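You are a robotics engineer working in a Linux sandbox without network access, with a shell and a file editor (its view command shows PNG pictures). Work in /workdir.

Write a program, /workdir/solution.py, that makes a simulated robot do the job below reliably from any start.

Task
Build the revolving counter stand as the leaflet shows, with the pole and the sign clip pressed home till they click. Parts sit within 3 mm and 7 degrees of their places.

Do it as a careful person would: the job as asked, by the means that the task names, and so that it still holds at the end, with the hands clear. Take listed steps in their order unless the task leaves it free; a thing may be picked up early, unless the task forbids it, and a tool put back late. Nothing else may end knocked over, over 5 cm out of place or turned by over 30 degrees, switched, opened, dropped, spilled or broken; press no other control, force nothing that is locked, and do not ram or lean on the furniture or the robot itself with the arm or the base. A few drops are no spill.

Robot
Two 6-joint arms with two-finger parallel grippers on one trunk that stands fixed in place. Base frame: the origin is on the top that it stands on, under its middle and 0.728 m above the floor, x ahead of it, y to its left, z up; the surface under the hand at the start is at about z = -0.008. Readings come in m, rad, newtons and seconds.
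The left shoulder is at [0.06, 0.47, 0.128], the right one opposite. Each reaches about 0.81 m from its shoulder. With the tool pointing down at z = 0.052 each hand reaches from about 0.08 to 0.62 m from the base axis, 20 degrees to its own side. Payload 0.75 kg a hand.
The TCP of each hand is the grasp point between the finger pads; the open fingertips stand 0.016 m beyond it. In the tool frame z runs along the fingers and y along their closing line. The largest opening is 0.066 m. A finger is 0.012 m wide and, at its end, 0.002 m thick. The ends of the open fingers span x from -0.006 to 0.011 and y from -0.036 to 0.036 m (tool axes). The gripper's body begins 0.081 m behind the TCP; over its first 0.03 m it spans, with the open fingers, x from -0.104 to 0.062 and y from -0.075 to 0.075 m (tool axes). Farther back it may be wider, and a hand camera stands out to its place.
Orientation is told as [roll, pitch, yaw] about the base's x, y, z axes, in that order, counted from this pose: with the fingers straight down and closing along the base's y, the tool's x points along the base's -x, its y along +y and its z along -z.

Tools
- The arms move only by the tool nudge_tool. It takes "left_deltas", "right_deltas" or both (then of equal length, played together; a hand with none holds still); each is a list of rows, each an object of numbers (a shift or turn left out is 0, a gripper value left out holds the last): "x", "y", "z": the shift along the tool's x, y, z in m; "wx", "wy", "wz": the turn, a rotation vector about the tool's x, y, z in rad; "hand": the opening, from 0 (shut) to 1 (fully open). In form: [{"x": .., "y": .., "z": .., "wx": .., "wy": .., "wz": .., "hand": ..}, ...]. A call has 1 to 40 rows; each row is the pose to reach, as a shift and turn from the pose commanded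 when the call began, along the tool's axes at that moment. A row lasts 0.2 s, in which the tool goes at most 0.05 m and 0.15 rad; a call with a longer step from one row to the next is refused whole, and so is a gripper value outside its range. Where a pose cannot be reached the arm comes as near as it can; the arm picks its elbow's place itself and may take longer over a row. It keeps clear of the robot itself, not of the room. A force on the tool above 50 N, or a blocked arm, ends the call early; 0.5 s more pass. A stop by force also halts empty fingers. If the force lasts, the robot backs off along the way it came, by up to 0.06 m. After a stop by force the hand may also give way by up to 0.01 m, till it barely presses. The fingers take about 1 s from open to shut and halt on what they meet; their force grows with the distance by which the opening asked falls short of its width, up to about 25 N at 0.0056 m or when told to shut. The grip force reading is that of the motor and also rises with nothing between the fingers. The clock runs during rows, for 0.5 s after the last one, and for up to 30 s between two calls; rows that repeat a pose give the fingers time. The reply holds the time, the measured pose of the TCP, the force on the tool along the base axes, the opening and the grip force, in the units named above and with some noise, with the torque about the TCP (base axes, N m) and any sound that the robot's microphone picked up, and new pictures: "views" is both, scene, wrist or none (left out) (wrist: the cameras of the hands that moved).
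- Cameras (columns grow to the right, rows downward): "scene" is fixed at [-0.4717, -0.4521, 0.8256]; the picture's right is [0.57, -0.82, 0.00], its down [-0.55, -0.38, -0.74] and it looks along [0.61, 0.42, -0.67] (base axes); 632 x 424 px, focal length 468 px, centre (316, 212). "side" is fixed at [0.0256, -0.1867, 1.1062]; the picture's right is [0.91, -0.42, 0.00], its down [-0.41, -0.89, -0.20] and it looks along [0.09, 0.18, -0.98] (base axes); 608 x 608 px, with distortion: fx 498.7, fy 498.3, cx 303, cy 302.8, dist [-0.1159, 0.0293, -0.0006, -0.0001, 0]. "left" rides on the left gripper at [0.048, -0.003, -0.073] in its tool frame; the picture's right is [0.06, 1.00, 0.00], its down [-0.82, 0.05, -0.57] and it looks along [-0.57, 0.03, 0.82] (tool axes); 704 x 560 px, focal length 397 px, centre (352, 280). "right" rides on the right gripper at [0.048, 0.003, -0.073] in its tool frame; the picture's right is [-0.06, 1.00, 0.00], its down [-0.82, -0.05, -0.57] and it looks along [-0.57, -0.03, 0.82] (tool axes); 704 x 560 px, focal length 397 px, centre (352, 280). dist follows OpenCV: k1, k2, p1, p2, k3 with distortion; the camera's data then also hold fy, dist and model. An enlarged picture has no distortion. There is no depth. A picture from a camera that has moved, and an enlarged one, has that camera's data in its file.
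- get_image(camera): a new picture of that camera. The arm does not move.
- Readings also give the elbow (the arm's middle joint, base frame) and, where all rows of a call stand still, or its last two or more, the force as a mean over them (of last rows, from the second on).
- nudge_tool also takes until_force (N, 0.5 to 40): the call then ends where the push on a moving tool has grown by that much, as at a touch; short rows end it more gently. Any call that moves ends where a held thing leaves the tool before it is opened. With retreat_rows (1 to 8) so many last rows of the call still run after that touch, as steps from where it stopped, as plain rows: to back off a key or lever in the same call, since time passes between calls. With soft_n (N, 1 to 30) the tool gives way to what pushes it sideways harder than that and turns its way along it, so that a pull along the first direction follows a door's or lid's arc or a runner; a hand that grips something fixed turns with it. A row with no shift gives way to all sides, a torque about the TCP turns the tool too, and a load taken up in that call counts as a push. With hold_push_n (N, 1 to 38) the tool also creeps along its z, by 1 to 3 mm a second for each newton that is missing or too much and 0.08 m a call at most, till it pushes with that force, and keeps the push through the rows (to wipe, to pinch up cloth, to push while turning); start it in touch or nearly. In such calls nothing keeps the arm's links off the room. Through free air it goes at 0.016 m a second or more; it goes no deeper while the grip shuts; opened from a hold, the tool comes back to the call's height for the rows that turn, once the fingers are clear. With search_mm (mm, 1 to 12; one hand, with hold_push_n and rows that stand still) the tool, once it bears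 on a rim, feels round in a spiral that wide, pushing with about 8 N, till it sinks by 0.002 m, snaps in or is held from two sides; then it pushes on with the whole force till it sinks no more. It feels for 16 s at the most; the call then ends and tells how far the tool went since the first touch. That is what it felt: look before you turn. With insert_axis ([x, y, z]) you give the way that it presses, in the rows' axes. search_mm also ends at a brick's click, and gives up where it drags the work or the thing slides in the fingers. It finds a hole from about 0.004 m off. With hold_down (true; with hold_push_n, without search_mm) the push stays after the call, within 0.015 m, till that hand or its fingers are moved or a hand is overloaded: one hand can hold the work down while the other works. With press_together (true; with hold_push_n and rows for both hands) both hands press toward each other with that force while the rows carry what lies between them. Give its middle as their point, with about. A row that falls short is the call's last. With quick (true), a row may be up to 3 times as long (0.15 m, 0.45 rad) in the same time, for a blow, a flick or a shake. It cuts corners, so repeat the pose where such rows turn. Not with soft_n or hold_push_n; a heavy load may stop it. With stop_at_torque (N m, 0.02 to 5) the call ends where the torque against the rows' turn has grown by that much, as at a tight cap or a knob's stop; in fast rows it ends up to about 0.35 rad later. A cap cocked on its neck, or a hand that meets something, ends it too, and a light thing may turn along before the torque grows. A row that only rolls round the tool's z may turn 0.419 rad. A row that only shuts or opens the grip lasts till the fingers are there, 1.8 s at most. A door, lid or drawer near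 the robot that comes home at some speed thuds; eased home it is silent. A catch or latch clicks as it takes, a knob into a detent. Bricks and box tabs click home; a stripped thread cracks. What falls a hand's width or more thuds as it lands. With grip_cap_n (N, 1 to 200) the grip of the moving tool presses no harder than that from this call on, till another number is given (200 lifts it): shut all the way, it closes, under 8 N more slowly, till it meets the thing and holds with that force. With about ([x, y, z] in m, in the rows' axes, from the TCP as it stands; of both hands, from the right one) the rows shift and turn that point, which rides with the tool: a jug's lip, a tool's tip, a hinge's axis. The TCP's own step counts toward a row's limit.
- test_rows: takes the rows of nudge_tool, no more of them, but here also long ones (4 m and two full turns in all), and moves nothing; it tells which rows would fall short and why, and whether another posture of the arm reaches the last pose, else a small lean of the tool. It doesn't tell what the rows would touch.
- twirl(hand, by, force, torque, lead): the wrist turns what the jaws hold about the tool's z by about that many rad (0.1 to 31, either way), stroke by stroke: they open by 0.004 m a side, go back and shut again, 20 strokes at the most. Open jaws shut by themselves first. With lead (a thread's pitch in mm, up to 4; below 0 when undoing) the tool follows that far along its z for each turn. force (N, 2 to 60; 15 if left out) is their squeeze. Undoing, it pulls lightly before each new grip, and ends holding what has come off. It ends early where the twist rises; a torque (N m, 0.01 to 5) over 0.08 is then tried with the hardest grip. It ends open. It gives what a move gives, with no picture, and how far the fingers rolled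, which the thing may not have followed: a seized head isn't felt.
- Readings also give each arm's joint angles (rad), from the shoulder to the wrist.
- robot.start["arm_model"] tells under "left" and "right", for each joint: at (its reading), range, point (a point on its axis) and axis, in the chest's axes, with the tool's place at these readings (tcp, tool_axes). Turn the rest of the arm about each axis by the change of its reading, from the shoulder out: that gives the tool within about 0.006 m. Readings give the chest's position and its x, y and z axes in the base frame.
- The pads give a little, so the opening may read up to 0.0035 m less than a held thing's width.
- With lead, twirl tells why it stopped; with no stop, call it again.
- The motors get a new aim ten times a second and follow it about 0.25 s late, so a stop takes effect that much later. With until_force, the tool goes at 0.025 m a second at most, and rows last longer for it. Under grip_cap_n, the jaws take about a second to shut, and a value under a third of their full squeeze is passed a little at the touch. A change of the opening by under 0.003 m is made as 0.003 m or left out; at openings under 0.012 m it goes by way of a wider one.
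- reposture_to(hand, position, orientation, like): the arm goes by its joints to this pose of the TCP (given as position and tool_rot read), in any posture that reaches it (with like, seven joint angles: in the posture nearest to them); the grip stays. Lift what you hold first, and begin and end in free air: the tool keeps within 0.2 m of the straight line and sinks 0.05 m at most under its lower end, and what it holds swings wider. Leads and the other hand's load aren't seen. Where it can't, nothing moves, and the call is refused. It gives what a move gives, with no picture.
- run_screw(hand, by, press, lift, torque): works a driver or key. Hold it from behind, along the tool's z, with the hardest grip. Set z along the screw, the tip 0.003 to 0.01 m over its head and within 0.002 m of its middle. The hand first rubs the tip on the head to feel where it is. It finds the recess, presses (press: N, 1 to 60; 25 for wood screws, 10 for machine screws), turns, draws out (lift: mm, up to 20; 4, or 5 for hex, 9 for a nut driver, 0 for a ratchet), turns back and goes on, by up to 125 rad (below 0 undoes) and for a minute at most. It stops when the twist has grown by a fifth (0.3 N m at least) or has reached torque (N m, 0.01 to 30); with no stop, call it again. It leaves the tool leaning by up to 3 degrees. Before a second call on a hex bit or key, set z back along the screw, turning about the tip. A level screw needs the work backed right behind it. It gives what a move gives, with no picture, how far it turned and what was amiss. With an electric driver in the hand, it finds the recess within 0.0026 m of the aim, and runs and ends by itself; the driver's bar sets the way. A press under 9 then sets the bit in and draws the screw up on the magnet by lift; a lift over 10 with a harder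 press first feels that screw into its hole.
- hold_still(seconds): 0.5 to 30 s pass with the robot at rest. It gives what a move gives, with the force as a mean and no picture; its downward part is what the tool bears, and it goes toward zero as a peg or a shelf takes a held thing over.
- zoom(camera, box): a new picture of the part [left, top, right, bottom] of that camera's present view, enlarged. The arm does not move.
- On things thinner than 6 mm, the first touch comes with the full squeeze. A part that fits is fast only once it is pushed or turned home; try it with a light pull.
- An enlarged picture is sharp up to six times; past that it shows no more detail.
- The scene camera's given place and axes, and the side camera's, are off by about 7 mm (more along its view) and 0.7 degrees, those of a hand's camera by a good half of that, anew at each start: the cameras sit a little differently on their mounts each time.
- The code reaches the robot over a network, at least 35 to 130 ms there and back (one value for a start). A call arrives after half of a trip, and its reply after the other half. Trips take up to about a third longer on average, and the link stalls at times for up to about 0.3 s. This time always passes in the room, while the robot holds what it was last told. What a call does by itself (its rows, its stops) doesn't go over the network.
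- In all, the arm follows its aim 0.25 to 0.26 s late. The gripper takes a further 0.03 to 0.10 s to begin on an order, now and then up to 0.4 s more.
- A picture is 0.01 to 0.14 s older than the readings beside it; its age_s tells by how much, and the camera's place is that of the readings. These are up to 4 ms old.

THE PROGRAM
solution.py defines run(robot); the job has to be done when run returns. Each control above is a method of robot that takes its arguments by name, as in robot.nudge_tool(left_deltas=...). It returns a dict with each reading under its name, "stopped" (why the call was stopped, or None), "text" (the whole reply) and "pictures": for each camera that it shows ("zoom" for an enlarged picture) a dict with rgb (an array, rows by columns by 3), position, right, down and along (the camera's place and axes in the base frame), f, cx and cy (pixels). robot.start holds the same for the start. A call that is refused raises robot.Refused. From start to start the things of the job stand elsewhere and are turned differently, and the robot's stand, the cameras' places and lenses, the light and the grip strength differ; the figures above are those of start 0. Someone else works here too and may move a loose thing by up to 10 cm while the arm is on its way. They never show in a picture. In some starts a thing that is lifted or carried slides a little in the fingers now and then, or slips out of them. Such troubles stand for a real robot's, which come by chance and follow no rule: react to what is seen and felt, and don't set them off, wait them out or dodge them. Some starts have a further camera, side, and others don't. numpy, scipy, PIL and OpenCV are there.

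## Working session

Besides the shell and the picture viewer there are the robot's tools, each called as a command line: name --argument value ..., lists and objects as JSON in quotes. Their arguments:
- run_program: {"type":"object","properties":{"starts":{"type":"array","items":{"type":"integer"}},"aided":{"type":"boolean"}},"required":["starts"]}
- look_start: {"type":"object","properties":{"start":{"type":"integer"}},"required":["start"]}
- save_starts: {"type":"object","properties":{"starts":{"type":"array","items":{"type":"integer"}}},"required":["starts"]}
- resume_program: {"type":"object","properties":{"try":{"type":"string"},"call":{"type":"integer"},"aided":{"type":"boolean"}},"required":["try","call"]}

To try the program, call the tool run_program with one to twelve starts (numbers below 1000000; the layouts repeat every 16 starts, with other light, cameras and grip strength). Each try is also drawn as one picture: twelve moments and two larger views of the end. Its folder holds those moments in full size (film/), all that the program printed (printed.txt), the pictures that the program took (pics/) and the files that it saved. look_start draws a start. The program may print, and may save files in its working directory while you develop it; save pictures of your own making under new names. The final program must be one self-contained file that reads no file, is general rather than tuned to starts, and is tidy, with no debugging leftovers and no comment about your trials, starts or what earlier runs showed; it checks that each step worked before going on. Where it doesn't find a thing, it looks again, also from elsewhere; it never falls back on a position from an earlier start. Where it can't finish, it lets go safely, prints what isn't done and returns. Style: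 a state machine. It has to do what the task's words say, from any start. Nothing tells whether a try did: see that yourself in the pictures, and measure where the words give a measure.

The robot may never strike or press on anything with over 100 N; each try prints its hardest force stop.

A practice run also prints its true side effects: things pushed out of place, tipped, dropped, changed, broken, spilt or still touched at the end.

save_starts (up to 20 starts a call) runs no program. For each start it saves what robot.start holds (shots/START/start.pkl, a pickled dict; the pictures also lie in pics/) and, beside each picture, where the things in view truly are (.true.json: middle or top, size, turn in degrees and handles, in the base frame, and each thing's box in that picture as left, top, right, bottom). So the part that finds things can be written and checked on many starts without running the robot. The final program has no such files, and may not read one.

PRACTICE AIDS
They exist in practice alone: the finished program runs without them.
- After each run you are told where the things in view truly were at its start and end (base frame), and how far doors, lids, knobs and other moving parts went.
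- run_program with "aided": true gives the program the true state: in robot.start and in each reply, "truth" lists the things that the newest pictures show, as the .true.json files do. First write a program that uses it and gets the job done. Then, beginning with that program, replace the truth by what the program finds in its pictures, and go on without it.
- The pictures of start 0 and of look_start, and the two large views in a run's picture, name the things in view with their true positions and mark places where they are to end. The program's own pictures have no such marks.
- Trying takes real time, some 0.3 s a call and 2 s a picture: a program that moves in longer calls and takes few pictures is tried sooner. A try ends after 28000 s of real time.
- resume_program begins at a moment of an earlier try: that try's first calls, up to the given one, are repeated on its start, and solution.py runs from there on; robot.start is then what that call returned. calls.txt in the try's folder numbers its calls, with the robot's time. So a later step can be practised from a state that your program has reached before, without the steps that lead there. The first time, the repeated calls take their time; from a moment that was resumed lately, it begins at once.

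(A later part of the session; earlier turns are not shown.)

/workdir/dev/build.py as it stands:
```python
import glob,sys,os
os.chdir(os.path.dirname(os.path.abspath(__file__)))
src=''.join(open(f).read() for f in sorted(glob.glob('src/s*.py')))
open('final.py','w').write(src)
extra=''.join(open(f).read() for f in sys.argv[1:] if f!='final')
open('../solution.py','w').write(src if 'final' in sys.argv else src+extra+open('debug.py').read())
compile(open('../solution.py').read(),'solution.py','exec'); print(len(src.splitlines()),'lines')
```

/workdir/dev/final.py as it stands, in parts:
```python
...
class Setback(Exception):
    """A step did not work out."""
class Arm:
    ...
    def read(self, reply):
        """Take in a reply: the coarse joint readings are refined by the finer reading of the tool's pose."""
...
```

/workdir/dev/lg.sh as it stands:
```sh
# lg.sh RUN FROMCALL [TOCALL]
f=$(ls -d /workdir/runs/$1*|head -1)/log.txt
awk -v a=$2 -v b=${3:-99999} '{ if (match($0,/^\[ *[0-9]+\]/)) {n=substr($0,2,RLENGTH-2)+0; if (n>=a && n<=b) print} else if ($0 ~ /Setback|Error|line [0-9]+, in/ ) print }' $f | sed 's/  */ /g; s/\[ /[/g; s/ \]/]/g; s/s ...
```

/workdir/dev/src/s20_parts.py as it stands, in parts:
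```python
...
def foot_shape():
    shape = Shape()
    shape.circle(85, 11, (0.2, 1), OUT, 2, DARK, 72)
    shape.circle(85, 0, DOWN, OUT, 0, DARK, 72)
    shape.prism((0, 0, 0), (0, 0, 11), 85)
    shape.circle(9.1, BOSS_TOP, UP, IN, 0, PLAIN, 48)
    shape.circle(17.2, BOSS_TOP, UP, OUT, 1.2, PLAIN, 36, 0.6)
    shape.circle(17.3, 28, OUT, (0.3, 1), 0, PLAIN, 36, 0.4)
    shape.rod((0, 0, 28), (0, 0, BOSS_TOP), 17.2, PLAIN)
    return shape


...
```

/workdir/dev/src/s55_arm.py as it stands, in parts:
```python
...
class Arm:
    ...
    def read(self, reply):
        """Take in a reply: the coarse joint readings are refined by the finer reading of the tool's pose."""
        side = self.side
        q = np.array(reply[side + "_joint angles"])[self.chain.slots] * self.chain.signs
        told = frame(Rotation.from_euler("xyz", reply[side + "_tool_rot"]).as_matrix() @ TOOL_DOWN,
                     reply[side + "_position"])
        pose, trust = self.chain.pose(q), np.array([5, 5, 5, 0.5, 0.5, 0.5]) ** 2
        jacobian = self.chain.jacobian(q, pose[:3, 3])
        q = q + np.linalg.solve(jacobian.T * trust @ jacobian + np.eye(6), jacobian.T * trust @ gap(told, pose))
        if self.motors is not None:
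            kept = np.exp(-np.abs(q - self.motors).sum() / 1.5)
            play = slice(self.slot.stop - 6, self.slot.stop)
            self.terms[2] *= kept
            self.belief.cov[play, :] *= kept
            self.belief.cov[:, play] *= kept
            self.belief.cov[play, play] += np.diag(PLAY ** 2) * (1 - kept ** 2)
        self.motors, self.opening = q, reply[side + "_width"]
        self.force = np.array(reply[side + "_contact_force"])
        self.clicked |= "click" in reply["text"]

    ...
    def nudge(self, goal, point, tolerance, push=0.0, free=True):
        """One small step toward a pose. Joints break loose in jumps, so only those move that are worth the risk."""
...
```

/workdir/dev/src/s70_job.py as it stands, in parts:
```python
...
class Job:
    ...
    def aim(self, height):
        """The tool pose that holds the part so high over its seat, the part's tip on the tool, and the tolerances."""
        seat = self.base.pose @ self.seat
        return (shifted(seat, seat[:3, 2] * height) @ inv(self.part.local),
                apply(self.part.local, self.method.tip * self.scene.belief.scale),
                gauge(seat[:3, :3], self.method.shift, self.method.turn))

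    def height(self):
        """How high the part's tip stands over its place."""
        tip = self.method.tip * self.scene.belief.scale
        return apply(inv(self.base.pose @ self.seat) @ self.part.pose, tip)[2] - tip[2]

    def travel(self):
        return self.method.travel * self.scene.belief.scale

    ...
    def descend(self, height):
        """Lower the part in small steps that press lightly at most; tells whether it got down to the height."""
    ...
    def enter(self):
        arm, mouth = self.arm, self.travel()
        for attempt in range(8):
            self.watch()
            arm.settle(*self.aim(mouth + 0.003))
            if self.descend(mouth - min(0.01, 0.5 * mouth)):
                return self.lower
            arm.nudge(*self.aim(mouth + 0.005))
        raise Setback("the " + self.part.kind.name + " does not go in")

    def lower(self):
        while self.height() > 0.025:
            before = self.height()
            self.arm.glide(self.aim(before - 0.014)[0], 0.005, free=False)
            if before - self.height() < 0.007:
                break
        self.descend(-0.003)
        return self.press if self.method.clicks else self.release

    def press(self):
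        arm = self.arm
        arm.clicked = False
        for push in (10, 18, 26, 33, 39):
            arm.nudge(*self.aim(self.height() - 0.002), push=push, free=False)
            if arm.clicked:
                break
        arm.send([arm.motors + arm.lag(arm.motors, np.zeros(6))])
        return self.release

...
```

```bash
cd /workdir/dev; sed -n 1,62p src/s65_scene.py; cat rall.sh; cat replay.py; ls ../runs
```

```text
# ---------------------------------------------------------------- the scene: looking, finding, obstacles

ORIGIN = np.eye(4)
MAST = [bar((0.005, 0, 0.05), (-0.22, 0, 0.8), 0.027), lump(ORIGIN, (0, 0, 0.06), (0.02, 0.02, 0.03), 0.018),
        lump(ORIGIN, (0, 0, 0.01), (0.025, 0.025, 0.012), 0.028)]
UNSEEN_HEIGHT = 0.285
LEAFLET_WIDTH, LEAFLET_LENGTH, LEAFLET_LEAN = 0.42, 0.297, 26 * DEG


def rest(height, lean=0.0, wobble=(0.1, 0.1)):
    """A way to rest: the pose over the table, and by how many degrees it may lean about the two level axes."""
    return frame(rot(EY * lean * DEG), EZ * height * MM), wobble


RESTS = {FOOT: [rest(0)], BLOCK: [rest(0)], RING: [rest(0)], HUB: [rest(0)], CLIP: [rest(0)],
         HOOK: [rest(25, 3, (0.7, 1))], CARD: [rest(5, 0, (2.5, 0.2))]}
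HOLDERS = {HOOK: ((-19, -24, -25), (19, 24, -0.5)), CARD: ((-64, -14, -5), (64, 14, 12))}


class Scene:
    def __init__(self, robot):
        self.robot, self.belief = robot, Belief()
        self.arms = [Arm(robot, side, self.belief) for side in ("left", "right")]
        self.table = Node(self.belief, None, None, upright((0, 0, -0.005)), spread((0, 0, 6), 0))
        self.things, self.holders, self.leaflet, self.paper = [], {}, [], []
        for arm in self.arms:
            self.sight_fingers(arm, View(robot.start["pictures"][arm.side]))

    def of(self, kind):
        return [thing for thing in self.things if thing.kind is kind]

    def other(self, arm):
        return self.arms[arm is self.arms[0]]

    # obstacles

    def bulk(self, thing):
        scale = self.belief.scale
        return [lump(thing.pose, centre * scale, half * scale, radius) for centre, half, radius in thing.kind.bulk]

    def space(self, arm, opening=None, skip=(), load=None, tips=True):
        """What the arm must keep clear of; load is a (kind, pose in the tool's frame) to carry along."""
        obstacles = MAST + self.leaflet
        for each in self.arms:
            base = upright(each.chain.shoulder)
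            obstacles += [lump(base, (-0.05, 0, -0.13), (0.16, 0.105, 0.004), 0.002),
                          lump(base, (-0.04, 0, -0.105), (0.08, 0.04, 0.012), 0.028),
                          lump(base, (0, 0, -0.08), (0.02, 0.02, 0.0), 0.045), lump(base, (0, 0, -0.02), (0, 0, 0), 0.045)]
        other = self.other(arm)
        _, elbow, wrist, _ = other.chain.links(other.posture)
        obstacles += [bar(other.chain.shoulder, elbow, 0.05), bar(elbow, wrist, 0.045),
                      lump(other.pose, (0, 0, -0.16), (0, 0, 0.04), 0.045),
                      lump(other.pose, (-0.021, 0, -0.105), (0.07, 0.06, 0.012), 0.016),
                      lump(other.pose, (0, 0, -0.036), (0.008, other.opening / 2 + 0.012, 0.04), 0.014)]
        for thing in self.things:
            if thing not in skip and thing.parent is not arm:
                obstacles += self.bulk(thing)
        for owner, pose in self.holders.items():
            if owner not in skip:
                low, high = np.array(HOLDERS[owner.kind]) * MM * self.belief.scale
cd /workdir/dev
ls -d ../runs/01[12]_* | xargs -n1 basename | xargs -P2 -n1 python3 replay.py
for d in rp/01[12]_*; do echo $d; grep -A20 'scale' $d/log.txt | grep -v offsets | cut -c7-100 | sed 's/yaw.*tilt/t/; s/\[.*\] t/ t/' | tr '\n' ';' | sed 's/  */ /g'; echo; done
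"""replay.py RUN : feed recorded replies to the current solution.py (pictures and moves in recorded order)"""
import sys,os,pickle,cv2,glob
rec=glob.glob(f'/workdir/runs/{sys.argv[1]}*/rec.pkl')[0]
start,log,_=pickle.load(open(rec,'rb'))
out='/workdir/dev/rp/'+sys.argv[1]; os.makedirs(out,exist_ok=True); os.chdir(out)
for f in glob.glob('*.jpg'): os.remove(f)
class Fake:
    Refused=ValueError
    def __init__(s): s.start=start; s.i=0
    def __getattr__(s,name):
        def call(**kw):
            if s.i>=len(log): raise EOFError('end of record')
            n,k,r=log[s.i]; s.i+=1
            assert (n in('zoom','get_image'))==(name in('zoom','get_image')),(s.i,n,name)
            r=dict(r); P={a:{**p,'rgb':cv2.imdecode(p['rgb'],1)} for a,p in r['pictures'].items()}
            if P: p=list(P.values())[0]; P={'zoom':p,'left':p,'right':p}
            r['pictures']=P; return r
        return call
g={}; exec(compile(open('/workdir/solution.py').read(),'solution.py','exec'),g); g['DEV']['replay']=True; g['run'](Fake())
002_start1
003_start9
004_start0
005_start0
006_start0
007_start0
008_start0
009_start0
010_start0
011_start0
011_start2
012_start17
012_start19
012_start21
012_start23
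012_start25
012_start28
012_start31
013_start0
014_start0
```

View /workdir/start0/pics/000_scene.png

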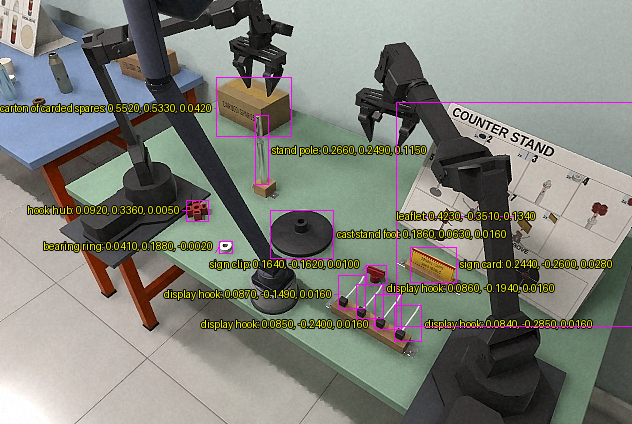

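```bash
cd /workdir/dev; sed -i 's/shape.circle(9.1, BOSS_TOP/shape.circle(8.6, BOSS_TOP/' src/s20_parts.py
python3 - <<'E'
p='src/s70_job.py'; s=open(p).read()
s=s.replace("""        self.descend(-0.003)
        return self.press""","""        self.descend(-0.003)
        if self.height() > (0.012 if self.method.clicks else 0.005):
            raise Setback("the " + self.part.kind.name + " is stuck")
        return self.press""")
open(p,'w').write(s)
E
python3 build.py
```

```text
1723 lines
```

run_program --starts '[0]' --aided true

```text
start 0: the program ran to its end; ended at 88 s after 57 calls; force stops 1, the hardest at 50 N; side effects: spin pole is still touched; picture: runs/015_start0/film.png
truly, at the start (base frame, m): cast stand foot middle [0.186, 0.063, 0.016], turned -113.0 degrees; bearing ring middle [0.041, 0.188, -0.002], turned -108.0 degrees; hook hub middle [0.092, 0.336, 0.005], turned -42.0 degrees; display hook middle [0.087, -0.149, 0.016], turned -1.0 degrees; display hook middle [0.086, -0.194, 0.016], turned -1.0 degrees; display hook middle [0.085, -0.24, 0.016], turned -1.0 degrees; display hook middle [0.084, -0.285, 0.016], turned -1.0 degrees; sign card middle [0.244, -0.26, 0.028], turned -91.0 degrees; stand pole middle [0.266, 0.249, 0.115], turned -91.0 degrees; sign clip middle [0.164, -0.162, 0.01], turned -83.0 degrees; leaflet middle [0.423, -0.351, 0.134], turned -101.0 degrees; carton of carded spares middle [0.552, 0.533, 0.042], turned -95.0 degrees
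truly, at the end (base frame, m): cast stand foot middle [0.186, 0.063, 0.016], turned -113.0 degrees; bearing ring middle [0.041, 0.188, -0.002], turned -108.0 degrees; hook hub middle [0.092, 0.336, 0.005], turned -42.0 degrees; display hook middle [0.087, -0.149, 0.016], turned -1.0 degrees; display hook middle [0.086, -0.194, 0.016], turned -1.0 degrees; display hook middle [0.085, -0.24, 0.016], turned -1.0 degrees; display hook middle [0.084, -0.285, 0.016], turned -1.0 degrees; sign card middle [0.244, -0.26, 0.028], turned -91.0 degrees; stand pole middle [0.185, 0.064, 0.127], turned -121.0 degrees; sign clip middle [0.164, -0.162, 0.01], turned -83.0 degrees; leaflet middle [0.423, -0.351, 0.134], turned -101.0 degrees
 File "solution.py", line 1814, in nudge
    m0 = self.miss(goal, point); _nudge(self, goal, point, tolerance, push, free); m = self.miss(goal, point)
                                 ~~~~~~^^^^^^^^^^^^^^^^^^^^^^^^^^^^^^^^^^^^^^^^^^
  File "solution.py", line 966, in nudge
    self.send([q + best + self.lag(q + best, way) + load])
    ~~~~~~~~~^^^^^^^^^^^^^^^^^^^^^^^^^^^^^^^^^^^^^^^^^^^^^
  File "solution.py", line 888, in send
    raise Setback("the " + self.side + " arm was " + reply["stopped"])
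<run_path>.Setback: the left arm was stopped in row 1 (left hand): the force on the tool passed its limit at 50 N (the readings are from after the stop); the commanded pose is now the measured one
```

```bash
cd /workdir/dev; bash lg.sh 015 27; python3 - <<'E'
import pickle
s,log,_=pickle.load(open('/workdir/runs/015_start0/rec.pkl','rb'))
for n,k,r in log[-6:]:
    print(n, {a:b for a,b in r.items() if a not in('pictures','truth','text') and not a.startswith('right') and not a.startswith('chest')}); print(r['text'][:900])
E
```

```text
[28] v013 l pole's block 0.82 n 104 sur 1.1 moved [0.5 0.3 -0.2] [-0.1 -0.1 0.3] off [-2.8 5.3 -1.] s 0.9292
[28] shares [0.82, 0.82, 0.75]
[28] v013 l pole 0.87 n 181 sur 0.4 moved [-0.2 -0.1 0.4] [0.2 0.2 -0.] off [-2.1 5. -1.] s 0.9292
[28] == grasp pole
[29] glide miss [-0.8 -0.9 -0.6] [-0.2 0.2 0.2] F [0. -1. 7.7]
[30] v014 l pole's block 0.87 n 152 sur 1.5 moved [1.4 -0.1 1.7] [0.1 0. -0.1] off [-2.2 5.2 0.3] s 0.9304
[30] v014 l pole 0.78 n 182 sur 1.1 moved [0.4 0.1 1.1] [0. 0.2 -0.] off [-1.4 4.9 0.1] s 0.9306
[31] glide miss [0.1 0.1 -0.3] [0.1 0.1 0.] F [-0.1 -0.8 6.1]
[31] settle 0 from [0.1 0.1 -0.3] to [0.1 0.1 -0.3] [0.1 0.1 0.]
[32] fingers 0.0 -> 11.9
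[32] == lift pole
[33] glide miss [0.3 -0.9 0.8] [-0.3 -0.1 -0.1] F [2.9 -1.8 -9.]
[34] v015 l pole 0.80 n 169 sur 0.9 moved [-1.7 0.1 0.] [-0. -0.5 0.] off [-1.5 4.4 0.5] s 0.9308
[34] == carry pole
[36] v016 l foot 0.83 n 140 sur 1.7 moved [-0.3 0.5 -2.7] [0.1 -0.3 -0.1] off [0.9 4.9 1.3] s 0.9303
[36] v016 l pole 0.67 n 112 sur 0.3 moved [-0.2 0. 0.1] [-0. -0.1 0.] off [1.2 2.8 -1.4] s 0.9302
[37] glide miss [-1. -0.2 0.4] [-0.3 0.1 -0.1] F [4.8 -19.8 5.2]
[37] == enter pole
[38] v017 l foot 0.83 n 135 sur 1.1 moved [-0.1 -0.2 -0.5] [0.1 -0.1 -0.] off [1. 4.8 1.4] s 0.9301
[38] v017 l pole 0.64 n 117 sur 0.1 moved [0. -0. 0.] [0. 0. 0.] off [1.2 2.4 -2.] s 0.9301
[42] settle 4 from [-1.4 -1.1 -4.1] to [0.4 -0.8 1.] [-0.4 0.5 -0.1]
[43] nudge push 0.0 from [0.4 -0.8 -4.] to [0.4 -0.3 0.3] [-0.4 0.5 -0.] h 27.5 F [3. -9.8 5.5]
[44] nudge push 0.0 from [0.4 -0.3 -4.] to [-0.2 0.5 -0.5] [-0.3 0.5 0.5] h 24.0 F [2.1 -10. 5.4]
[45] nudge push 0.0 from [-0.2 0.5 -4.] to [0.1 0. -2.] [-0.5 0.5 0.1] h 22.0 F [-1.3 3.8 2.4]
[46] nudge push 0.0 from [0.1 -0. -4.] to [-0.3 0.7 -0.4] [-0.4 0.5 0.1] h 18.4 F [1.9 -8.9 6.3]
[46] == lower pole
[47] nudge push 0.0 from [-0.3 0.7 -4.] to [0.2 -0.6 0.8] [-1. 0.3 -0.3] h 13.6 F [-3.3 13.4 -5.1]
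[48] nudge push 0.0 from [0.2 -0.6 -4.] to [0.1 0.4 -0.1] [-0.8 0.3 -0.6] h 9.7 F [6. -18.2 4.4]
[49] nudge push 0.0 from [0. 0.4 -4.] to [0.1 0.8 0.4] [-0.5 0.4 -0.1] h 5.4 F [5.5 -17.4 4.5]
[50] nudge push 0.0 from [0.1 0.8 -4.] to [0. -0.2 -0.4] [-0.9 0.3 0.2] h 1.8 F [-3.4 10.8 -3.4]
[51] nudge push 0.0 from [0. -0.2 -4.] to [-0.2 0.9 -1.7] [-0.3 0.5 -0.] h -0.5 F [5.6 -18.2 5.3]
[52] nudge push 0.0 from [-0.2 0.9 -4.] to [-0.3 1.5 -3.7] [-0.2 0.5 -0.] h -0.8 F [-5.1 14.1 -0.1]
[53] nudge push 0.0 from [-0.3 1.5 -4.] to [-0.3 1.5 -4.] [-0.2 0.5 0.3] h -0.8 F [-3.9 13.4 1.3]
[53] == press pole
[54] TEXT heard: snap
[54] nudge push 10 from [-0.3 1.5 -2.] to [-0.7 1.4 -0.3] [-0.1 0.6 0.5] h -2.5 F [4.2 -14.3 24.4]
[55] nudge push 18 from [-0.7 1.4 -2.] to [-0.2 -0.2 1.] [-0.3 0.5 0.2] h -5.4 F [3. -11. 24.2]
[56] nudge push 26 from [-0.2 -0.3 -2.] to [-0.4 0.3 -1.6] [-0. 0.6 0.1] h -5.8 F [6.6 -22.2 42.7]
[57] STOPPED stopped in row 1 (left hand): the force on the tool passed its limit at 50 N (the readings are from after the stop); the commanded pose is now the measured o
[57] TEXT stops so far: 1, the hardest at 50 N
[57] TEXT stopped in row 1 (left hand): the force on the tool passed its limit at 50 N (the readings are from after the stop); the commanded pose is now the measured one
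[57] Traceback (most recent call last):
 File "solution.py", line 1844, in run
 File "solution.py", line 1723, in run
 File "solution.py", line 1430, in run
 File "solution.py", line 1808, in g
 File "solution.py", line 1693, in press
 File "solution.py", line 1814, in nudge
 File "solution.py", line 966, in nudge
 File "solution.py", line 888, in send
 raise Setback("the " + self.side + " arm was " + reply["stopped"])
<run_path>.Setback: the left arm was stopped in row 1 (left hand): the force on the tool passed its limit at 50 N (the readings are from after the stop); the commanded po
[57] scale 0.9301 +- 0.0024 table -5.9
[57] left offsets [0. -0.2 0.3 1.2 0.4 2.5] flex [0. 1.3 -0.3 0.8 -3. 0.] learned [1.2 0.3 2.8 0. -2.2 -0.7] [0.7 -5.4 0.5 0. -3.2 -1.]
[57] right offsets [-0.1 2.7 -4. 1. 1.1 -2.8] flex [0. 0.8 -0.7 -0.2 -8.8 0.] learned [0. -2.2 -0.6 0. -0.1 1.4] [-0.5 0.2 3.4 -0. -0.6 -1.4]
[57] foot [187. 67.8 -5.8] yaw -0.0 tilt [0.1 0.1] off [1. 4.8 1.4]
[57] hook [48. -235. 17.9] yaw -0.6 tilt [2.4 0.] off [2.4 4.6 1.7]
[57] hook [46.8 -280.9 17.] yaw -0.5 tilt [2.4 0.3] off [2.1 3.7 0.8]
[57] hook [48.6 -189. 17.8] yaw -0.7 tilt [3. 0.1] off [2. 4.6 1.2]
[57] hook [51.1 -142.9 17.7] yaw -1.6 tilt [3. -0.1] off [3.5 5. 1.1]
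[57] sign clip [167.4 -157.5 -6.] yaw 97.4 tilt [0. 0.] off [3.4 4.5 1.3]
[57] bearing ring [41.6 190.3 -6.] yaw -0.0 tilt [0. 0.] off [0.6 2.3 1.6]
[57] sign card [254.5 -257.1 -2.8] yaw 89.1 tilt [-5. -0.2] off [7.8 2.8 -0.3]
[57] hub [91.1 338.4 -5.9] yaw 49.1 tilt [0. -0.] off [-0.8 2.4 1.2]
[57] pole's block [264.8 253.5 -5.2] yaw 89.2 tilt [-0.1 0.] off [79.7 189.5 -11.3]
[57] pole [187.9 67. 5.3] yaw 59.9 tilt [-0.7 0.3] off [1.6 3.5 -5.5]
[57] leaflet off [3.2 16.5] dyaw 0.7 dwidth -41.8
[57] real 72 s, cpu 15 s
nudge_tool {'stopped': None, 'time': 83.8, 'left_position': [0.183, 0.06, 0.1914], 'left_tool_rot': [-0.016, -0.061, -1.262], 'left_contact_force': [-5.1, 14.1, -0.1], 'left_wrist_torque': [-0.31, -0.09, 0.02], 'left_width': 0.0119, 'left_gripper_force': 24.9, 'left_joint angles': [1.272, 0.195, 0.0, 1.443, 0.016, 1.443, 0.007], 'left_elbow': [0.0938, 0.359, 0.4111], "left joints allow a turn about the tool's z of": [2.967, -2.967]}
time: 83.8
left_position: [0.183, 0.06, 0.1914]
left_tool_rot: [-0.016, -0.061, -1.262]
left_contact_force: [-5.1, 14.1, -0.1]
left_wrist_torque: [-0.31, -0.09, 0.02]
left_width: 0.0119
left_gripper_force: 24.9
left_joint angles: [1.272, 0.195, 0.0, 1.443, 0.016, 1.443, 0.007]
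left_elbow: [0.0938, 0.359, 0.4111]
right_position: [0.1804, -0.3263, 0.3379]
right_tool_rot: [-0.014, -0.001, 0.838]
right_contact_force: [4.2, 7.5, 7.8]
right_wrist_torque: [0.26, -0.35, -0.03]
right_width: 0.0661
right_gripper_force: 0.1
right_joint angles: [0.888, -0.492, 0.0, 1.662, -0.016, 1.97, 0.045]
right_elbow: [0.0041, -0.539, 0.4209]
left joints allow a turn about the tool's z of: [2.967, -2.967]
chest position: [0.0, -0.0001, 0.1279]
chest axes: [[1.0, 0.0, 0.0], [0.0, 1.0, 0.0], [0.0, 0.0, 1.0]]
nudge_tool {'stopped': None, 'time': 84.6, 'left_position': [0.183, 0.06, 0.1914], 'left_tool_rot': [-0.016, -0.061, -1.267], 'left_contact_force': [-3.9, 13.4, 1.3], 'left_wrist_torque': [0.02, -0.03, 0.04], 'left_width': 0.0119, 'left_gripper_force': 25.1, 'left_joint angles': [1.272, 0.195, 0.0, 1.443, 0.016, 1.443, 0.002], 'left_elbow': [0.0938, 0.359, 0.4111], "left joints allow a turn about the tool's z of": [2.967, -2.967]}
time: 84.6
left_position: [0.183, 0.06, 0.1914]
left_tool_rot: [-0.016, -0.061, -1.267]
left_contact_force: [-3.9, 13.4, 1.3]
left_wrist_torque: [0.02, -0.03, 0.04]
left_width: 0.0119
left_gripper_force: 25.1
left_joint angles: [1.272, 0.195, 0.0, 1.443, 0.016, 1.443, 0.002]
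left_elbow: [0.0938, 0.359, 0.4111]
right_position: [0.1804, -0.3263, 0.3379]
right_tool_rot: [-0.014, -0.001, 0.838]
right_contact_force: [4.7, 7.8, 7.8]
right_wrist_torque: [0.27, -0.35, 0.0]
right_width: 0.0661
right_gripper_force: 0.1
right_joint angles: [0.888, -0.492, 0.0, 1.662, -0.016, 1.97, 0.045]
right_elbow: [0.0041, -0.539, 0.4209]
left joints allow a turn about the tool's z of: [2.967, -2.967]
chest position: [0.0, -0.0001, 0.1279]
chest axes: [[1.0, 0.0, 0.0], [0.0, 1.0, 0.0], [0.0, 0.0, 1.0]]
nudge_tool {'stopped': None, 'time': 85.4, 'left_position': [0.1833, 0.0603, 0.1897], 'left_tool_rot': [-0.016, -0.063, -1.272], 'left_contact_force': [4.2, -14.3, 24.4], 'left_wrist_torque': [0.37, 0.13, 0.02], 'left_width': 0.0123, 'left_gripper_force': 25.1, 'left_joint angles': [1.272, 0.194, 0.0, 1.45, 0.016, 1.436, -0.003], 'left_elbow': [0.0938, 0.359, 0.4111], "left joints allow a turn about the tool's z of": [2.967, -2.967], 'heard': 'snap'}
time: 85.4
left_position: [0.1833, 0.0603, 0.1897]
left_tool_rot: [-0.016, -0.063, -1.272]
left_contact_force: [4.2, -14.3, 24.4]
left_wrist_torque: [0.37, 0.13, 0.02]
left_width: 0.0123
left_gripper_force: 25.1
left_joint angles: [1.272, 0.194, 0.0, 1.45, 0.016, 1.436, -0.003]
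left_elbow: [0.0938, 0.359, 0.4111]
right_position: [0.1804, -0.3263, 0.3379]
right_tool_rot: [-0.014, -0.001, 0.838]
right_contact_force: [4.6, 7.8, 7.3]
right_wrist_torque: [0.26, -0.32, -0.03]
right_width: 0.0661
right_gripper_force: 0.0
right_joint angles: [0.888, -0.492, 0.0, 1.662, -0.016, 1.97, 0.045]
right_elbow: [0.0041, -0.539, 0.4209]
left joints allow a turn about the tool's z of: [2.967, -2.967]
chest position: [0.0, -0.0001, 0.1279]
chest axes: [[1.0, 0.0, 0.0001], [0.0, 1.0, 0.0001], [-0.0001, -0.0001, 1.0]]
heard: snap
nudge_tool {'stopped': None, 'time': 86.2, 'left_position': [0.183, 0.0615, 0.1868], 'left_tool_rot': [-0.016, -0.059, -1.267], 'left_contact_force': [3.0, -11.0, 24.2], 'left_wrist_torque': [0.3, 0.11, -0.07], 'left_width': 0.0123, 'left_gripper_force': 24.8, 'left_joint angles': [1.272, 0.194, 0.0, 1.461, 0.016, 1.428, 0.002], 'left_elbow': [0.0938, 0.359, 0.4111], "left joints allow a turn about the tool's z of": [2.967, -2.967]}
time: 86.2
left_position: [0.183, 0.0615, 0.1868]
left_tool_rot: [-0.016, -0.059, -1.267]
left_contact_force: [3.0, -11.0, 24.2]
left_wrist_torque: [0.3, 0.11, -0.07]
left_width: 0.0123
left_gripper_force: 24.8
left_joint angles: [1.272, 0.194, 0.0, 1.461, 0.016, 1.428, 0.002]
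left_elbow: [0.0938, 0.359, 0.4111]
right_position: [0.1804, -0.3263, 0.3379]
right_tool_rot: [-0.014, -0.001, 0.838]
right_contact_force: [5.3, 8.3, 8.2]
right_wrist_torque: [0.27, -0.37, -0.01]
right_width: 0.0661
right_gripper_force: 0.1
right_joint angles: [0.888, -0.492, 0.0, 1.662, -0.016, 1.97, 0.045]
right_elbow: [0.0041, -0.539, 0.4209]
left joints allow a turn about the tool's z of: [2.967, -2.967]
chest position: [0.0, -0.0001, 0.1279]
chest axes: [[1.0, 0.0, 0.0001], [0.0, 1.0, 0.0001], [-0.0001, -0.0001, 1.0]]
nudge_tool {'stopped': None, 'time': 87.0, 'left_position': [0.183, 0.0617, 0.1864], 'left_tool_rot': [-0.016, -0.065, -1.264], 'left_contact_force': [6.6, -22.2, 42.7], 'left_wrist_torque': [0.9, -0.12, -0.06], 'left_width': 0.0123, 'left_gripper_force': 24.9, 'left_joint angles': [1.271, 0.19, 0.0, 1.468, 0.016, 1.421, 0.005], 'left_elbow': [0.0941, 0.3601, 0.411], "left joints allow a turn about the tool's z of": [2.967, -2.967]}
time: 87.0
left_position: [0.183, 0.0617, 0.1864]
left_tool_rot: [-0.016, -0.065, -1.264]
left_contact_force: [6.6, -22.2, 42.7]
left_wrist_torque: [0.9, -0.12, -0.06]
left_width: 0.0123
left_gripper_force: 24.9
left_joint angles: [1.271, 0.19, 0.0, 1.468, 0.016, 1.421, 0.005]
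left_elbow: [0.0941, 0.3601, 0.411]
right_position: [0.1804, -0.3263, 0.3379]
right_tool_rot: [-0.014, -0.001, 0.838]
right_contact_force: [4.1, 7.4, 7.0]
right_wrist_torque: [0.23, -0.32, -0.04]
right_width: 0.0661
right_gripper_force: 0.0
right_joint angles: [0.888, -0.492, 0.0, 1.662, -0.016, 1.97, 0.045]
right_elbow: [0.0041, -0.539, 0.4209]
left joints allow a turn about the tool's z of: [2.967, -2.967]
chest position: [0.0, -0.0001, 0.1279]
chest axes: [[1.0, 0.0, 0.0002], [0.0, 1.0, 0.0001], [-0.0002, -0.0001, 1.0]]
nudge_tool {'stopped': 'stopped in row 1 (left hand): the force on the tool passed its limit at 50 N (the readings are from after the stop); the commanded pose is now the measured one', 'time': 87.9, 'left_position': [0.183, 0.0617, 0.1865], 'left_tool_rot': [-0.016, -0.068, -1.264], 'left_contact_force': [-1.1, 2.3, -0.8], 'left_wrist_torque': [0.05, -0.23, 0.01], 'left_width': 0.0123, 'left_gripper_force': 25.4, 'left_joint angles': [1.271, 0.187, 0.0, 1.471, 0.014, 1.417, 0.005], 'left_elbow': [0.0941, 0.3609, 0.4121], "left joints allow a turn about the tool's z of": [2.967, -2.967], 'stops so far': '1, the hardest at 50 N', 'stopped in row 1 (left hand)': 'the force on the tool passed its limit at 50 N (the readings are from after the stop); the commanded pose is now the measured one'}
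time: 87.9
left_position: [0.183, 0.0617, 0.1865]
left_tool_rot: [-0.016, -0.068, -1.264]
left_contact_force: [-1.1, 2.3, -0.8]
left_wrist_torque: [0.05, -0.23, 0.01]
left_width: 0.0123
left_gripper_force: 25.4
left_joint angles: [1.271, 0.187, 0.0, 1.471, 0.014, 1.417, 0.005]
left_elbow: [0.0941, 0.3609, 0.4121]
right_position: [0.1804, -0.3263, 0.3379]
right_tool_rot: [-0.014, -0.002, 0.836]
right_contact_force: [-0.5, 1.7, 1.9]
right_wrist_torque: [-0.24, 0.08, -0.03]
right_width: 0.0661
right_gripper_force: 0.1
right_joint angles: [0.888, -0.492, 0.0, 1.662, -0.016, 1.97, 0.045]
right_elbow: [0.0041, -0.539, 0.4209]
left joints allow a turn about the tool's z of: [2.967, -2.967]
chest position: [0.0, -0.0001, 0.1279]
chest axes: [[1.0, 0.0, 0.0], [0.0, 1.0, 0.0], [0.0, 0.0, 1.0]]
stops so far: 1, the hardest at 50 N
stopped in row 1 (left hand): the force on the tool passed its limit
```

```bash
cd /workdir/dev; python3 - <<'E'
p='src/s55_arm.py'; s=open(p).read()
s=s.replace("""self.clicked |= "click" in reply["text"]""","""self.clicked |= any(sound in str(reply.get("heard")) for sound in ("click", "snap"))""")
open(p,'w').write(s)
p='src/s70_job.py'; s=open(p).read()
s=s.replace("""        arm.clicked = False
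        for push in (10, 18, 26, 33, 39):
            arm.nudge(*self.aim(self.height() - 0.002), push=push, free=False)
            if arm.clicked:
                break
""","""        for push in (8, 14, 20, 26, 32):
            if not arm.clicked:
                arm.nudge(*self.aim(self.height() - 0.002), push=push, free=False)
""")
s=s.replace("""        arm, mouth = self.arm, self.travel()
""","""        arm, mouth = self.arm, self.travel()
        arm.clicked = False
""")
open(p,'w').write(s)
E
python3 build.py
```

```text
1722 lines
```

run_program --starts '[0]' --aided true

```text
start 0: the program ran to its end; ended at 376 s after 285 calls; force stops 0; side effects: none; picture: runs/016_start0/film.png
truly, at the start (base frame, m): cast stand foot middle [0.186, 0.063, 0.016], turned -113.0 degrees; bearing ring middle [0.041, 0.188, -0.002], turned -108.0 degrees; hook hub middle [0.092, 0.336, 0.005], turned -42.0 degrees; display hook middle [0.087, -0.149, 0.016], turned -1.0 degrees; display hook middle [0.086, -0.194, 0.016], turned -1.0 degrees; display hook middle [0.085, -0.24, 0.016], turned -1.0 degrees; display hook middle [0.084, -0.285, 0.016], turned -1.0 degrees; sign card middle [0.244, -0.26, 0.028], turned -91.0 degrees; stand pole middle [0.266, 0.249, 0.115], turned -91.0 degrees; sign clip middle [0.164, -0.162, 0.01], turned -83.0 degrees; leaflet middle [0.423, -0.351, 0.134], turned -101.0 degrees; carton of carded spares middle [0.552, 0.533, 0.042], turned -95.0 degrees
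truly, at the end (base frame, m): cast stand foot middle [0.186, 0.063, 0.016], turned -113.0 degrees; bearing ring middle [0.186, 0.064, 0.175], turned 161.0 degrees; hook hub middle [0.186, 0.064, 0.193], turned 71.0 degrees; display hook middle [0.13, 0.083, 0.204], turned 161.0 degrees; display hook middle [0.205, 0.12, 0.205], turned 72.0 degrees; display hook middle [0.243, 0.045, 0.205], turned -18.0 degrees; display hook middle [0.166, 0.008, 0.205], turned -109.0 degrees; sign card middle [0.183, 0.06, 0.282], turned -109.0 degrees; stand pole middle [0.186, 0.063, 0.127], turned -121.0 degrees; sign clip middle [0.186, 0.063, 0.247], turned -109.0 degrees; leaflet middle [0.423, -0.351, 0.134], turned -101.0 degrees
```

```bash
cd /workdir/dev; bash lg.sh 016 52 170
```

```text
[52] glide miss [0.3 -0.5 0.2] [0.1 0.1 -0.2] F [-4.4 18.2 -12.2]
[52] == check pole
[53] v018 l foot 0.91 n 93 sur 0.7 moved [0.7 0.1 -0.3] [-0. -0. -0.] off [1.6 4. -0.1] s 0.9333
[53] v018 l pole 0.85 n 166 sur 1.5 moved [-0.1 -0.1 0.4] [-0.2 0.4 0.] off [1.5 3. -0.9] s 0.9333
[53] == choose pole
[53] == approach bearing ring
[55] v019 l bearing ring 0.92 n 88 sur 0.8 moved [-0.8 -0.5 -0.3] [0. -0. 0.1] off [0.7 1.5 0.4] s 0.9331
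[55] == grasp bearing ring
[56] glide miss [-0.3 -1.2 0.6] [-0.1 -0.1 0.2] F [1.3 -0.7 8.3]
[57] v020 l bearing ring 0.95 n 88 sur 0.9 moved [0.4 -0.4 0.3] [0. 0.1 0.1] off [0.5 1.6 0.2] s 0.9333
[58] glide miss [-0.1 0.3 -0.1] [0.2 0.1 -0.] F [1.6 10.2 5.4]
[58] settle 0 from [-0.1 0.3 -0.1] to [-0.1 0.3 -0.1] [0.2 0.1 -0.]
[59] fingers 0.0 -> 29.0
[59] == lift bearing ring
[60] glide miss [-0.9 0.1 0.] [-0.2 0.2 -0.3] F [0.9 -1.7 -11.7]
[61] v021 l bearing ring 0.90 n 73 sur 1.0 moved [-0.6 -0. 0.2] [0. -0. -0.] off [0.8 1.9 0.3] s 0.9331
[61] == carry bearing ring
[63] v022 l pole 0.82 n 116 sur 0.7 moved [0.4 -0.4 0.3] [0. 0.2 -0.] off [1.1 3.3 -0.9] s 0.9331
[63] v022 l bearing ring 0.90 n 74 sur 0.4 moved [-0. -0. 0.1] [-0. 0.1 0.] off [0.8 1.7 -1.3] s 0.9330
[64] glide miss [0.9 -0.1 -0.5] [-0. -0.2 0.] F [5.7 -16.3 7.7]
[64] == enter bearing ring
[65] v023 l pole 0.86 n 84 sur 0.9 moved [-0. -0.4 0.3] [0.1 0.1 -0.] off [1.1 3. -1.] s 0.9330
[65] v023 l bearing ring 0.88 n 74 sur 0.2 moved [-0. 0. 0.] [-0. 0. 0.] off [1.5 1.5 -1.1] s 0.9330
[67] settle 2 from [0.8 -0.5 -5.7] to [-0.3 -0.3 0.4] [0. 0. 0.5]
[68] nudge push 0.0 from [-0.3 -0.3 -4.] to [-0.2 -0.4 -1.5] [0. -0.1 0.1] h 74.7 F [2.1 -6.8 6.5]
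[69] nudge push 0.0 from [-0.2 -0.3 -4.] to [-0.3 -0.3 -1.1] [-0. -0.2 0.1] h 71.9 F [3.1 -6.9 6.8]
[70] nudge push 0.0 from [-0.3 -0.3 -4.] to [-0.4 -0.3 -1.] [-0.1 -0.2 0.] h 68.8 F [3. -7.4 6.9]
[71] nudge push 0.0 from [-0.5 -0.3 -4.] to [0.3 -0. -0.2] [-0.1 -0.1 0.] h 65.0 F [3.6 -7.9 5.8]
[72] nudge push 0.0 from [0.3 -0. -4.] to [0.5 0.3 -2.1] [-0.2 0.2 0.5] h 63.1 F [1.4 -6.9 6.]
[72] == lower bearing ring
[73] glide miss [-0.5 -0.4 -1.] [-0.2 -0. -0.1] F [1.4 -7.2 5.6]
[74] glide miss [-0.3 0.3 -1.] [0.1 -0.1 -0.1] F [1.5 -7.1 5.5]
[75] glide miss [-0.1 0.3 0.1] [-0.1 -0.2 -0.1] F [0.5 -0.3 6.3]
[76] nudge push 0.0 from [-0.1 0.3 -4.] to [0.4 0.5 -0.3] [-0. -0.1 0.3] h 19.3 F [2. -8. 4.3]
[77] nudge push 0.0 from [0.4 0.5 -4.] to [0.3 0.5 -0.9] [0.1 -0. 0.5] h 16.3 F [2. -7.3 4.]
[78] nudge push 0.0 from [0.3 0.5 -4.] to [0.8 0.2 -0.3] [0.1 0. 0.8] h 12.5 F [2.1 -8.4 4.8]
[79] nudge push 0.0 from [0.8 0.2 -4.] to [-0.1 0.4 -0.2] [-0.3 -0.2 0.7] h 8.7 F [-3.4 7.7 -0.4]
[80] nudge push 0.0 from [-0.1 0.4 -4.] to [0.2 0.2 -2.2] [-0.3 -0.2 0.8] h 6.9 F [2.3 -6.6 5.5]
[81] nudge push 0.0 from [0.2 0.2 -4.] to [0.7 0.5 -0.2] [-0.2 -0.1 1.4] h 3.1 F [3. -8.9 5.2]
[82] nudge push 0.0 from [0.7 0.5 -4.] to [-0.3 0.2 -1.5] [0. -0.2 1.3] h 0.6 F [1.4 -7.3 5.2]
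[83] nudge push 0.0 from [-0.3 0.2 -4.] to [-0.3 0.3 -3.3] [0.6 -0.1 1.1] h -0.1 F [3.1 -8.8 11.7]
[84] nudge push 0.0 from [-0.3 0.3 -4.] to [-0.4 0.6 -4.] [0.8 0.1 1.6] h -0.1 F [0. -2.9 17.]
[84] == release bearing ring
[85] fingers 47.9 -> 47.9
[86] glide miss [0.9 0.4 -0.3] [0.2 -0.2 0.] F [0.2 -2.6 -7.9]
[86] == check bearing ring
[87] v024 l pole 0.78 n 116 sur 0.2 moved [0.1 -0.2 0.] [-0. 0. 0.] off [1. 3. -1.] s 0.9330
[87] v024 l bearing ring 0.77 n 75 sur 0.5 moved [-0. 0.1 -0.6] [0. -0.1 -0.] off [1.1 2.8 -1.] s 0.9328
[87] == choose bearing ring
[87] == approach hub
[89] v025 l hub 0.83 n 238 sur 1.4 moved [1.1 0. -0.3] [-0.1 -0. 0.] off [-0.9 2.3 -0.3] s 0.9330
[89] == grasp hub
[90] glide miss [0.3 -0.5 -1.] [-0. -0.2 0.1] F [-1.6 -0.3 7.2]
[91] v026 l hub 0.83 n 182 sur 0.8 moved [0. 0.1 -0.1] [-0.1 -0.1 0.1] off [-1.1 2.3 -0.2] s 0.9329
[92] glide miss [0.5 -0.2 0.3] [-0. -0. -0.2] F [-2.8 -0.6 7.6]
[92] settle 0 from [0.5 -0.2 0.3] to [0.5 -0.2 0.3] [-0. -0. -0.2]
[93] fingers 0.0 -> 18.9
[93] == lift hub
[94] glide miss [0.4 0.6 -0.5] [0.1 -0.2 -0.1] F [-1.7 -1. -11.4]
[95] v027 l hub 0.83 n 138 sur 0.7 moved [0.1 -0. 0.1] [0. 0.3 0.2] off [-0.5 1.8 0.1] s 0.9329
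[95] == carry hub
[97] v028 l pole 0.82 n 63 sur 0.2 moved [0.1 0.3 -0.1] [-0. 0. 0.] off [0.6 3.6 -1.1] s 0.9329
[97] v028 l hub 0.87 n 91 sur 1.9 moved [-0.1 -0.2 0.4] [0.4 -0.1 0.] off [0.2 1.5 -2.7] s 0.9327
[98] glide miss [0.1 0.3 -0.1] [-0.2 -0.2 0.1] F [8. -14.6 7.4]
[98] == enter hub
[99] v029 l pole 0.79 n 32 sur 0.1 moved [0. 0. -0.] [0. -0. -0.] off [0.5 3.6 -1.] s 0.9327
[99] v029 l hub 0.78 n 137 sur 1.3 moved [-0.1 0. -0.1] [-0.1 -0.4 0.] off [0.5 2.4 -2.1] s 0.9328
[100] settle 1 from [0.2 0.3 -5.2] to [-0.3 0.2 -0.3] [0. -0.1 0.]
[101] nudge push 0.0 from [-0.3 0.3 -4.] to [0. -0.5 1.3] [-0.3 -0.2 0.] h 61.5 F [4. -8.6 7.1]
[102] nudge push 0.0 from [0. -0.5 -4.] to [-0.4 -0.2 0.8] [-0.3 -0.1 0.1] h 56.7 F [3.9 -8.6 6.9]
[103] nudge push 0.0 from [-0.4 -0.1 -4.] to [0.8 0.5 -0.] [-0.1 -0.1 0.1] h 52.7 F [7.5 -15.6 6.6]
[103] == lower hub
[104] glide miss [-0.2 -0.5 -0.1] [0.1 0.1 0.1] F [5.8 -15.5 7.]
[105] glide miss [-0.2 -0. 0.5] [0. 0.2 0.1] F [0. -0.9 6.3]
[106] nudge push 0.0 from [-0.2 0. -4.] to [-0.1 -0.4 -0.9] [-0.2 0.2 0.1] h 21.2 F [3.8 -7.9 5.3]
[107] nudge push 0.0 from [-0.1 -0.3 -4.] to [-0.1 -0.4 -1.4] [-0. 0. 0.2] h 18.6 F [1.9 -5.9 4.8]
[108] nudge push 0.0 from [-0.1 -0.4 -4.] to [-0.4 0.4 0.6] [-0.3 0. 0.6] h 13.9 F [-3.2 5.9 -1.7]
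[109] nudge push 0.0 from [-0.4 0.5 -4.] to [-0.5 -0.2 -0.5] [-0.5 -0. 0.4] h 10.4 F [3.2 -6.9 6.9]
[110] nudge push 0.0 from [-0.5 -0.2 -4.] to [0.8 -0. 0.4] [-0.3 0.1 0.] h 6.0 F [8.3 -14.6 3.6]
[111] nudge push 0.0 from [0.8 0. -4.] to [0.4 0.2 -0.1] [-0.2 -0. -0.8] h 2.1 F [3.7 -6. 5.4]
[112] nudge push 0.0 from [0.4 0.2 -4.] to [0.2 0. -1.1] [-0.2 -0. -1.] h -0.8 F [3. -5.6 5.9]
[113] nudge push 0.0 from [0.2 0.1 -4.] to [-0.5 1. -4.] [0.5 0.2 -1.2] h -0.8 F [5. -8. 12.2]
[114] nudge push 0.0 from [-0.5 1. -4.] to [-0.2 1.1 -3.9] [0.6 0.3 -0.7] h -0.9 F [1.3 -2.2 14.8]
[114] == release hub
[115] fingers 35.4 -> 35.0
[116] glide miss [-0.4 -0.1 -0.4] [0.3 0.1 -0.3] F [0.1 -1.9 -7.3]
[116] == check hub
[117] v030 l pole 0.80 n 117 sur 0.2 moved [0.1 -0.1 -0.2] [-0. -0. 0.] off [0.5 3.8 -1.] s 0.9328
[117] v030 l hub 0.87 n 189 sur 1.6 moved [-0.7 0.4 1.] [-0.6 -0. -1.1] off [0.8 2.2 -2.1] s 0.9328
[117] == choose hub
[118] == approach hook
[120] v031 r hook 0.92 n 85 sur 2.8 moved [0.1 -4.5 -2.2] [-0.2 0.5 -0.9] off [3.5 4.7 -0.7] s 0.9317
[120] == grasp hook
[121] glide miss [-0.1 0.1 -0.1] [-0.3 0.1 0.] F [2.4 1.9 6.]
[122] v032 r hook 0.94 n 77 sur 1.7 moved [0.4 -0.7 -0.2] [-0.2 0.1 0.1] off [3.6 4.7 -0.9] s 0.9317
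[123] glide miss [-0. -0. 0.] [-0.2 0.2 0.1] F [2.7 3.1 6.]
[123] settle 0 from [-0. -0. 0.] to [-0. -0. 0.] [-0.2 0.2 0.1]
[124] fingers 0.0 -> 15.7
[124] == lift hook
[125] glide miss [-0.6 0.9 -0.1] [0.1 0.3 0.1] F [-0.3 -1.3 -9.3]
[126] v033 r hook 0.86 n 80 sur 1.0 moved [0.2 0. -0.] [-0.3 -0. -0.3] off [3.4 5.7 -0.7] s 0.9317
[126] == carry hook
[128] v034 r hub 0.89 n 166 sur 2.6 moved [-2.2 0.3 4.2] [0.1 1.1 0.3] off [1.7 6. -2.5] s 0.9315
[128] v034 r hook 0.85 n 81 sur 1.0 moved [0.1 0. 0.] [-0.1 0.2 0.1] off [1.9 6.5 -0.7] s 0.9315
[129] glide miss [-0.3 0.4 1.1] [0.2 -0.1 0.] F [1.7 2.8 6.8]
[129] == enter hook
[130] v035 r hub 0.87 n 169 sur 1.2 moved [-0.2 -0.4 0.3] [0.2 0.1 0.1] off [2. 6.3 -2.4] s 0.9315
[130] v035 r hook 0.86 n 81 sur 1.0 moved [0.1 0. -0.] [-0. 0.4 0.] off [2.3 7.1 -0.5] s 0.9315
[133] settle 3 from [0.2 0.8 -4.] to [0.4 -0.1 0.7] [0.6 -0.5 -0.2]
[134] nudge push 0.0 from [0.4 -0.1 -4.] to [0.1 -0.5 0.5] [0.5 -0.3 -0.4] h 14.4 F [3.1 11. 6.7]
[135] nudge push 0.0 from [0.1 -0.5 -4.] to [0.2 0.1 -1.8] [0.7 -0.3 -0.4] h 12.1 F [2. 8.7 6.2]
[136] nudge push 0.0 from [0.2 0.1 -4.] to [0.2 0.1 -0.9] [0.7 -0.3 -0.4] h 9.0 F [2.5 10. 8.]
[137] nudge push 0.0 from [0.2 0.1 -4.] to [0.2 -0.1 -1.8] [0.6 -0.3 -0.4] h 6.9 F [3.5 8.9 6.6]
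[137] == lower hook
[138] nudge push 0.0 from [0.2 -0.1 -4.] to [0.2 0.2 -1.5] [0.7 -0.3 -0.4] h 4.3 F [2.6 8.9 6.1]
[139] nudge push 0.0 from [0.2 0.2 -4.] to [0.4 0.2 -1.4] [0.7 -0.3 -0.4] h 1.7 F [3. 8.9 7.7]
[140] nudge push 0.0 from [0.4 0.2 -4.] to [0. -0.7 -1.5] [0.3 -0.1 -0.7] h -0.8 F [3.1 13.4 10.2]
[141] nudge push 0.0 from [0. -0.7 -4.] to [-0.1 -0.7 -4.1] [-0. -0.1 -0.3] h -0.7 F [2.9 9.7 9.6]
[142] nudge push 0.0 from [-0.1 -0.7 -4.] to [-0.1 -0.9 -3.8] [-0.4 -0. -0.3] h -0.9 F [3. 11.8 10.8]
[142] == release hook
[143] fingers 30.8 -> 30.8
[144] glide miss [0.3 0. -0.1] [-0. -0. -0.] F [-0.4 0.1 -8.3]
[144] == check hook
[145] v036 r hub 0.86 n 175 sur 1.5 moved [-1.3 0.3 0.4] [-0.2 -0.3 -0.4] off [1.9 7.2 -2.5] s 0.9315
[145] v036 r hook 0.83 n 71 sur 1.5 moved [0.8 0. 0.4] [-0.4 -0.9 0.4] off [2.4 6.9 -0.1] s 0.9314
[145] == choose hook
[145] == turn_hub hook
[147] v037 r hub 0.82 n 82 sur 1.3 moved [0.5 0.5 0.7] [-0.1 0. -0.1] off [1.5 6.6 -2.6] s 0.9314
[147] v037 r hook 0.84 n 79 sur 2.4 moved [0.4 0.2 -0.6] [-0.2 -2.4 0.] off [2. 5.9 -1.6] s 0.9315
[148] glide miss [0.1 0.2 0.1] [-0.1 -0. 0.2] F [3.3 18.7 5.9]
[150] == choose hook
[150] == approach hook
[152] v038 r hook 0.91 n 73 sur 1.9 moved [0.9 -1.6 -1.] [0. 0.3 0.1] off [3. 3.6 -0.9] s 0.9312
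[152] == grasp hook
[153] glide miss [-0.1 0.1 0.1] [0. 0.1 0.3] F [1.4 2.2 7.]
[154] v039 r hook 0.92 n 78 sur 1.1 moved [0.2 -0.1 -0.7] [-0. 0.2 0.1] off [3.3 3.6 -0.5] s 0.9311
[155] glide miss [-0. -0. 1.1] [0.2 0.1 -0.2] F [3.2 2.1 6.3]
[155] settle 0 from [-0. -0. 1.1] to [-0. -0. 1.1] [0.2 0.1 -0.2]
[156] fingers 0.0 -> 15.7
[156] == lift hook
[157] glide miss [-0.6 -0.7 0.] [0. 0. -0.1] F [-1.4 -0.3 -9.3]
[158] v040 r hook 0.86 n 82 sur 1.3 moved [0.4 0. -0.3] [0.1 0.1 0.5] off [3.5 4.6 -0.3] s 0.9312
[158] == carry hook
[160] v041 r hub 0.81 n 159 sur 2.1 moved [0.4 0.5 0.] [1.2 1. 2.8] off [1. 6.2 -2.4] s 0.9312
[160] v041 r hook 0.85 n 83 sur 1.3 moved [0.2 -0. -0.1] [-0. 0.5 0.1] off [1.5 6.7 -0.7] s 0.9312
[161] glide miss [1. 0.3 -0.1] [0.2 -0.3 0.1] F [1.7 2.1 7.]
[161] == enter hook
[162] v042 r hub 0.87 n 140 sur 0.7 moved [0.1 -0.1 -0.] [0.1 0.2 0.1] off [1.1 6.2 -2.3] s 0.9312
[162] v042 r hook 0.85 n 83 sur 0.6 moved [0. -0. 0.] [0. 0.2 0.] off [1.5 6.3 -0.6] s 0.9312
[164] settle 2 from [1.2 0.4 -5.] to [-0.6 -0.2 -0.7] [0. -0.2 0.8]
[165] nudge push 0.0 from [-0.6 -0.2 -4.] to [0.1 0.3 0.6] [0.3 0.2 0.6] h 15.7 F [3.4 9.9 6.3]
[166] nudge push 0.0 from [0.1 0.3 -4.] to [-0. -0.1 0.3] [0.2 0.4 0.4] h 11.4 F [2.7 11.9 7.]
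[167] nudge push 0.0 from [-0.1 -0.1 -4.] to [0.3 0.2 1.4] [0.3 0.4 0.3] h 6.0 F [2.7 12. 6.4]
[167] == lower hook
[168] nudge push 0.0 from [0.3 0.2 -4.] to [0.3 -0.2 -1.5] [0.5 0.5 -0.1] h 3.5 F [-0.3 -3.7 1.3]
[169] nudge push 0.0 from [0.3 -0.2 -4.] to [0.2 -0. -0.9] [0.6 0.5 -0.1] h 0.4 F [2.5 9.2 6.5]
[170] nudge push 0.0 from [0.2 -0.1 -4.] to [0.1 -0.8 -3.] [0.4 0.5 -0.1] h -0.6 F [3.2 13.1 10.1]
```

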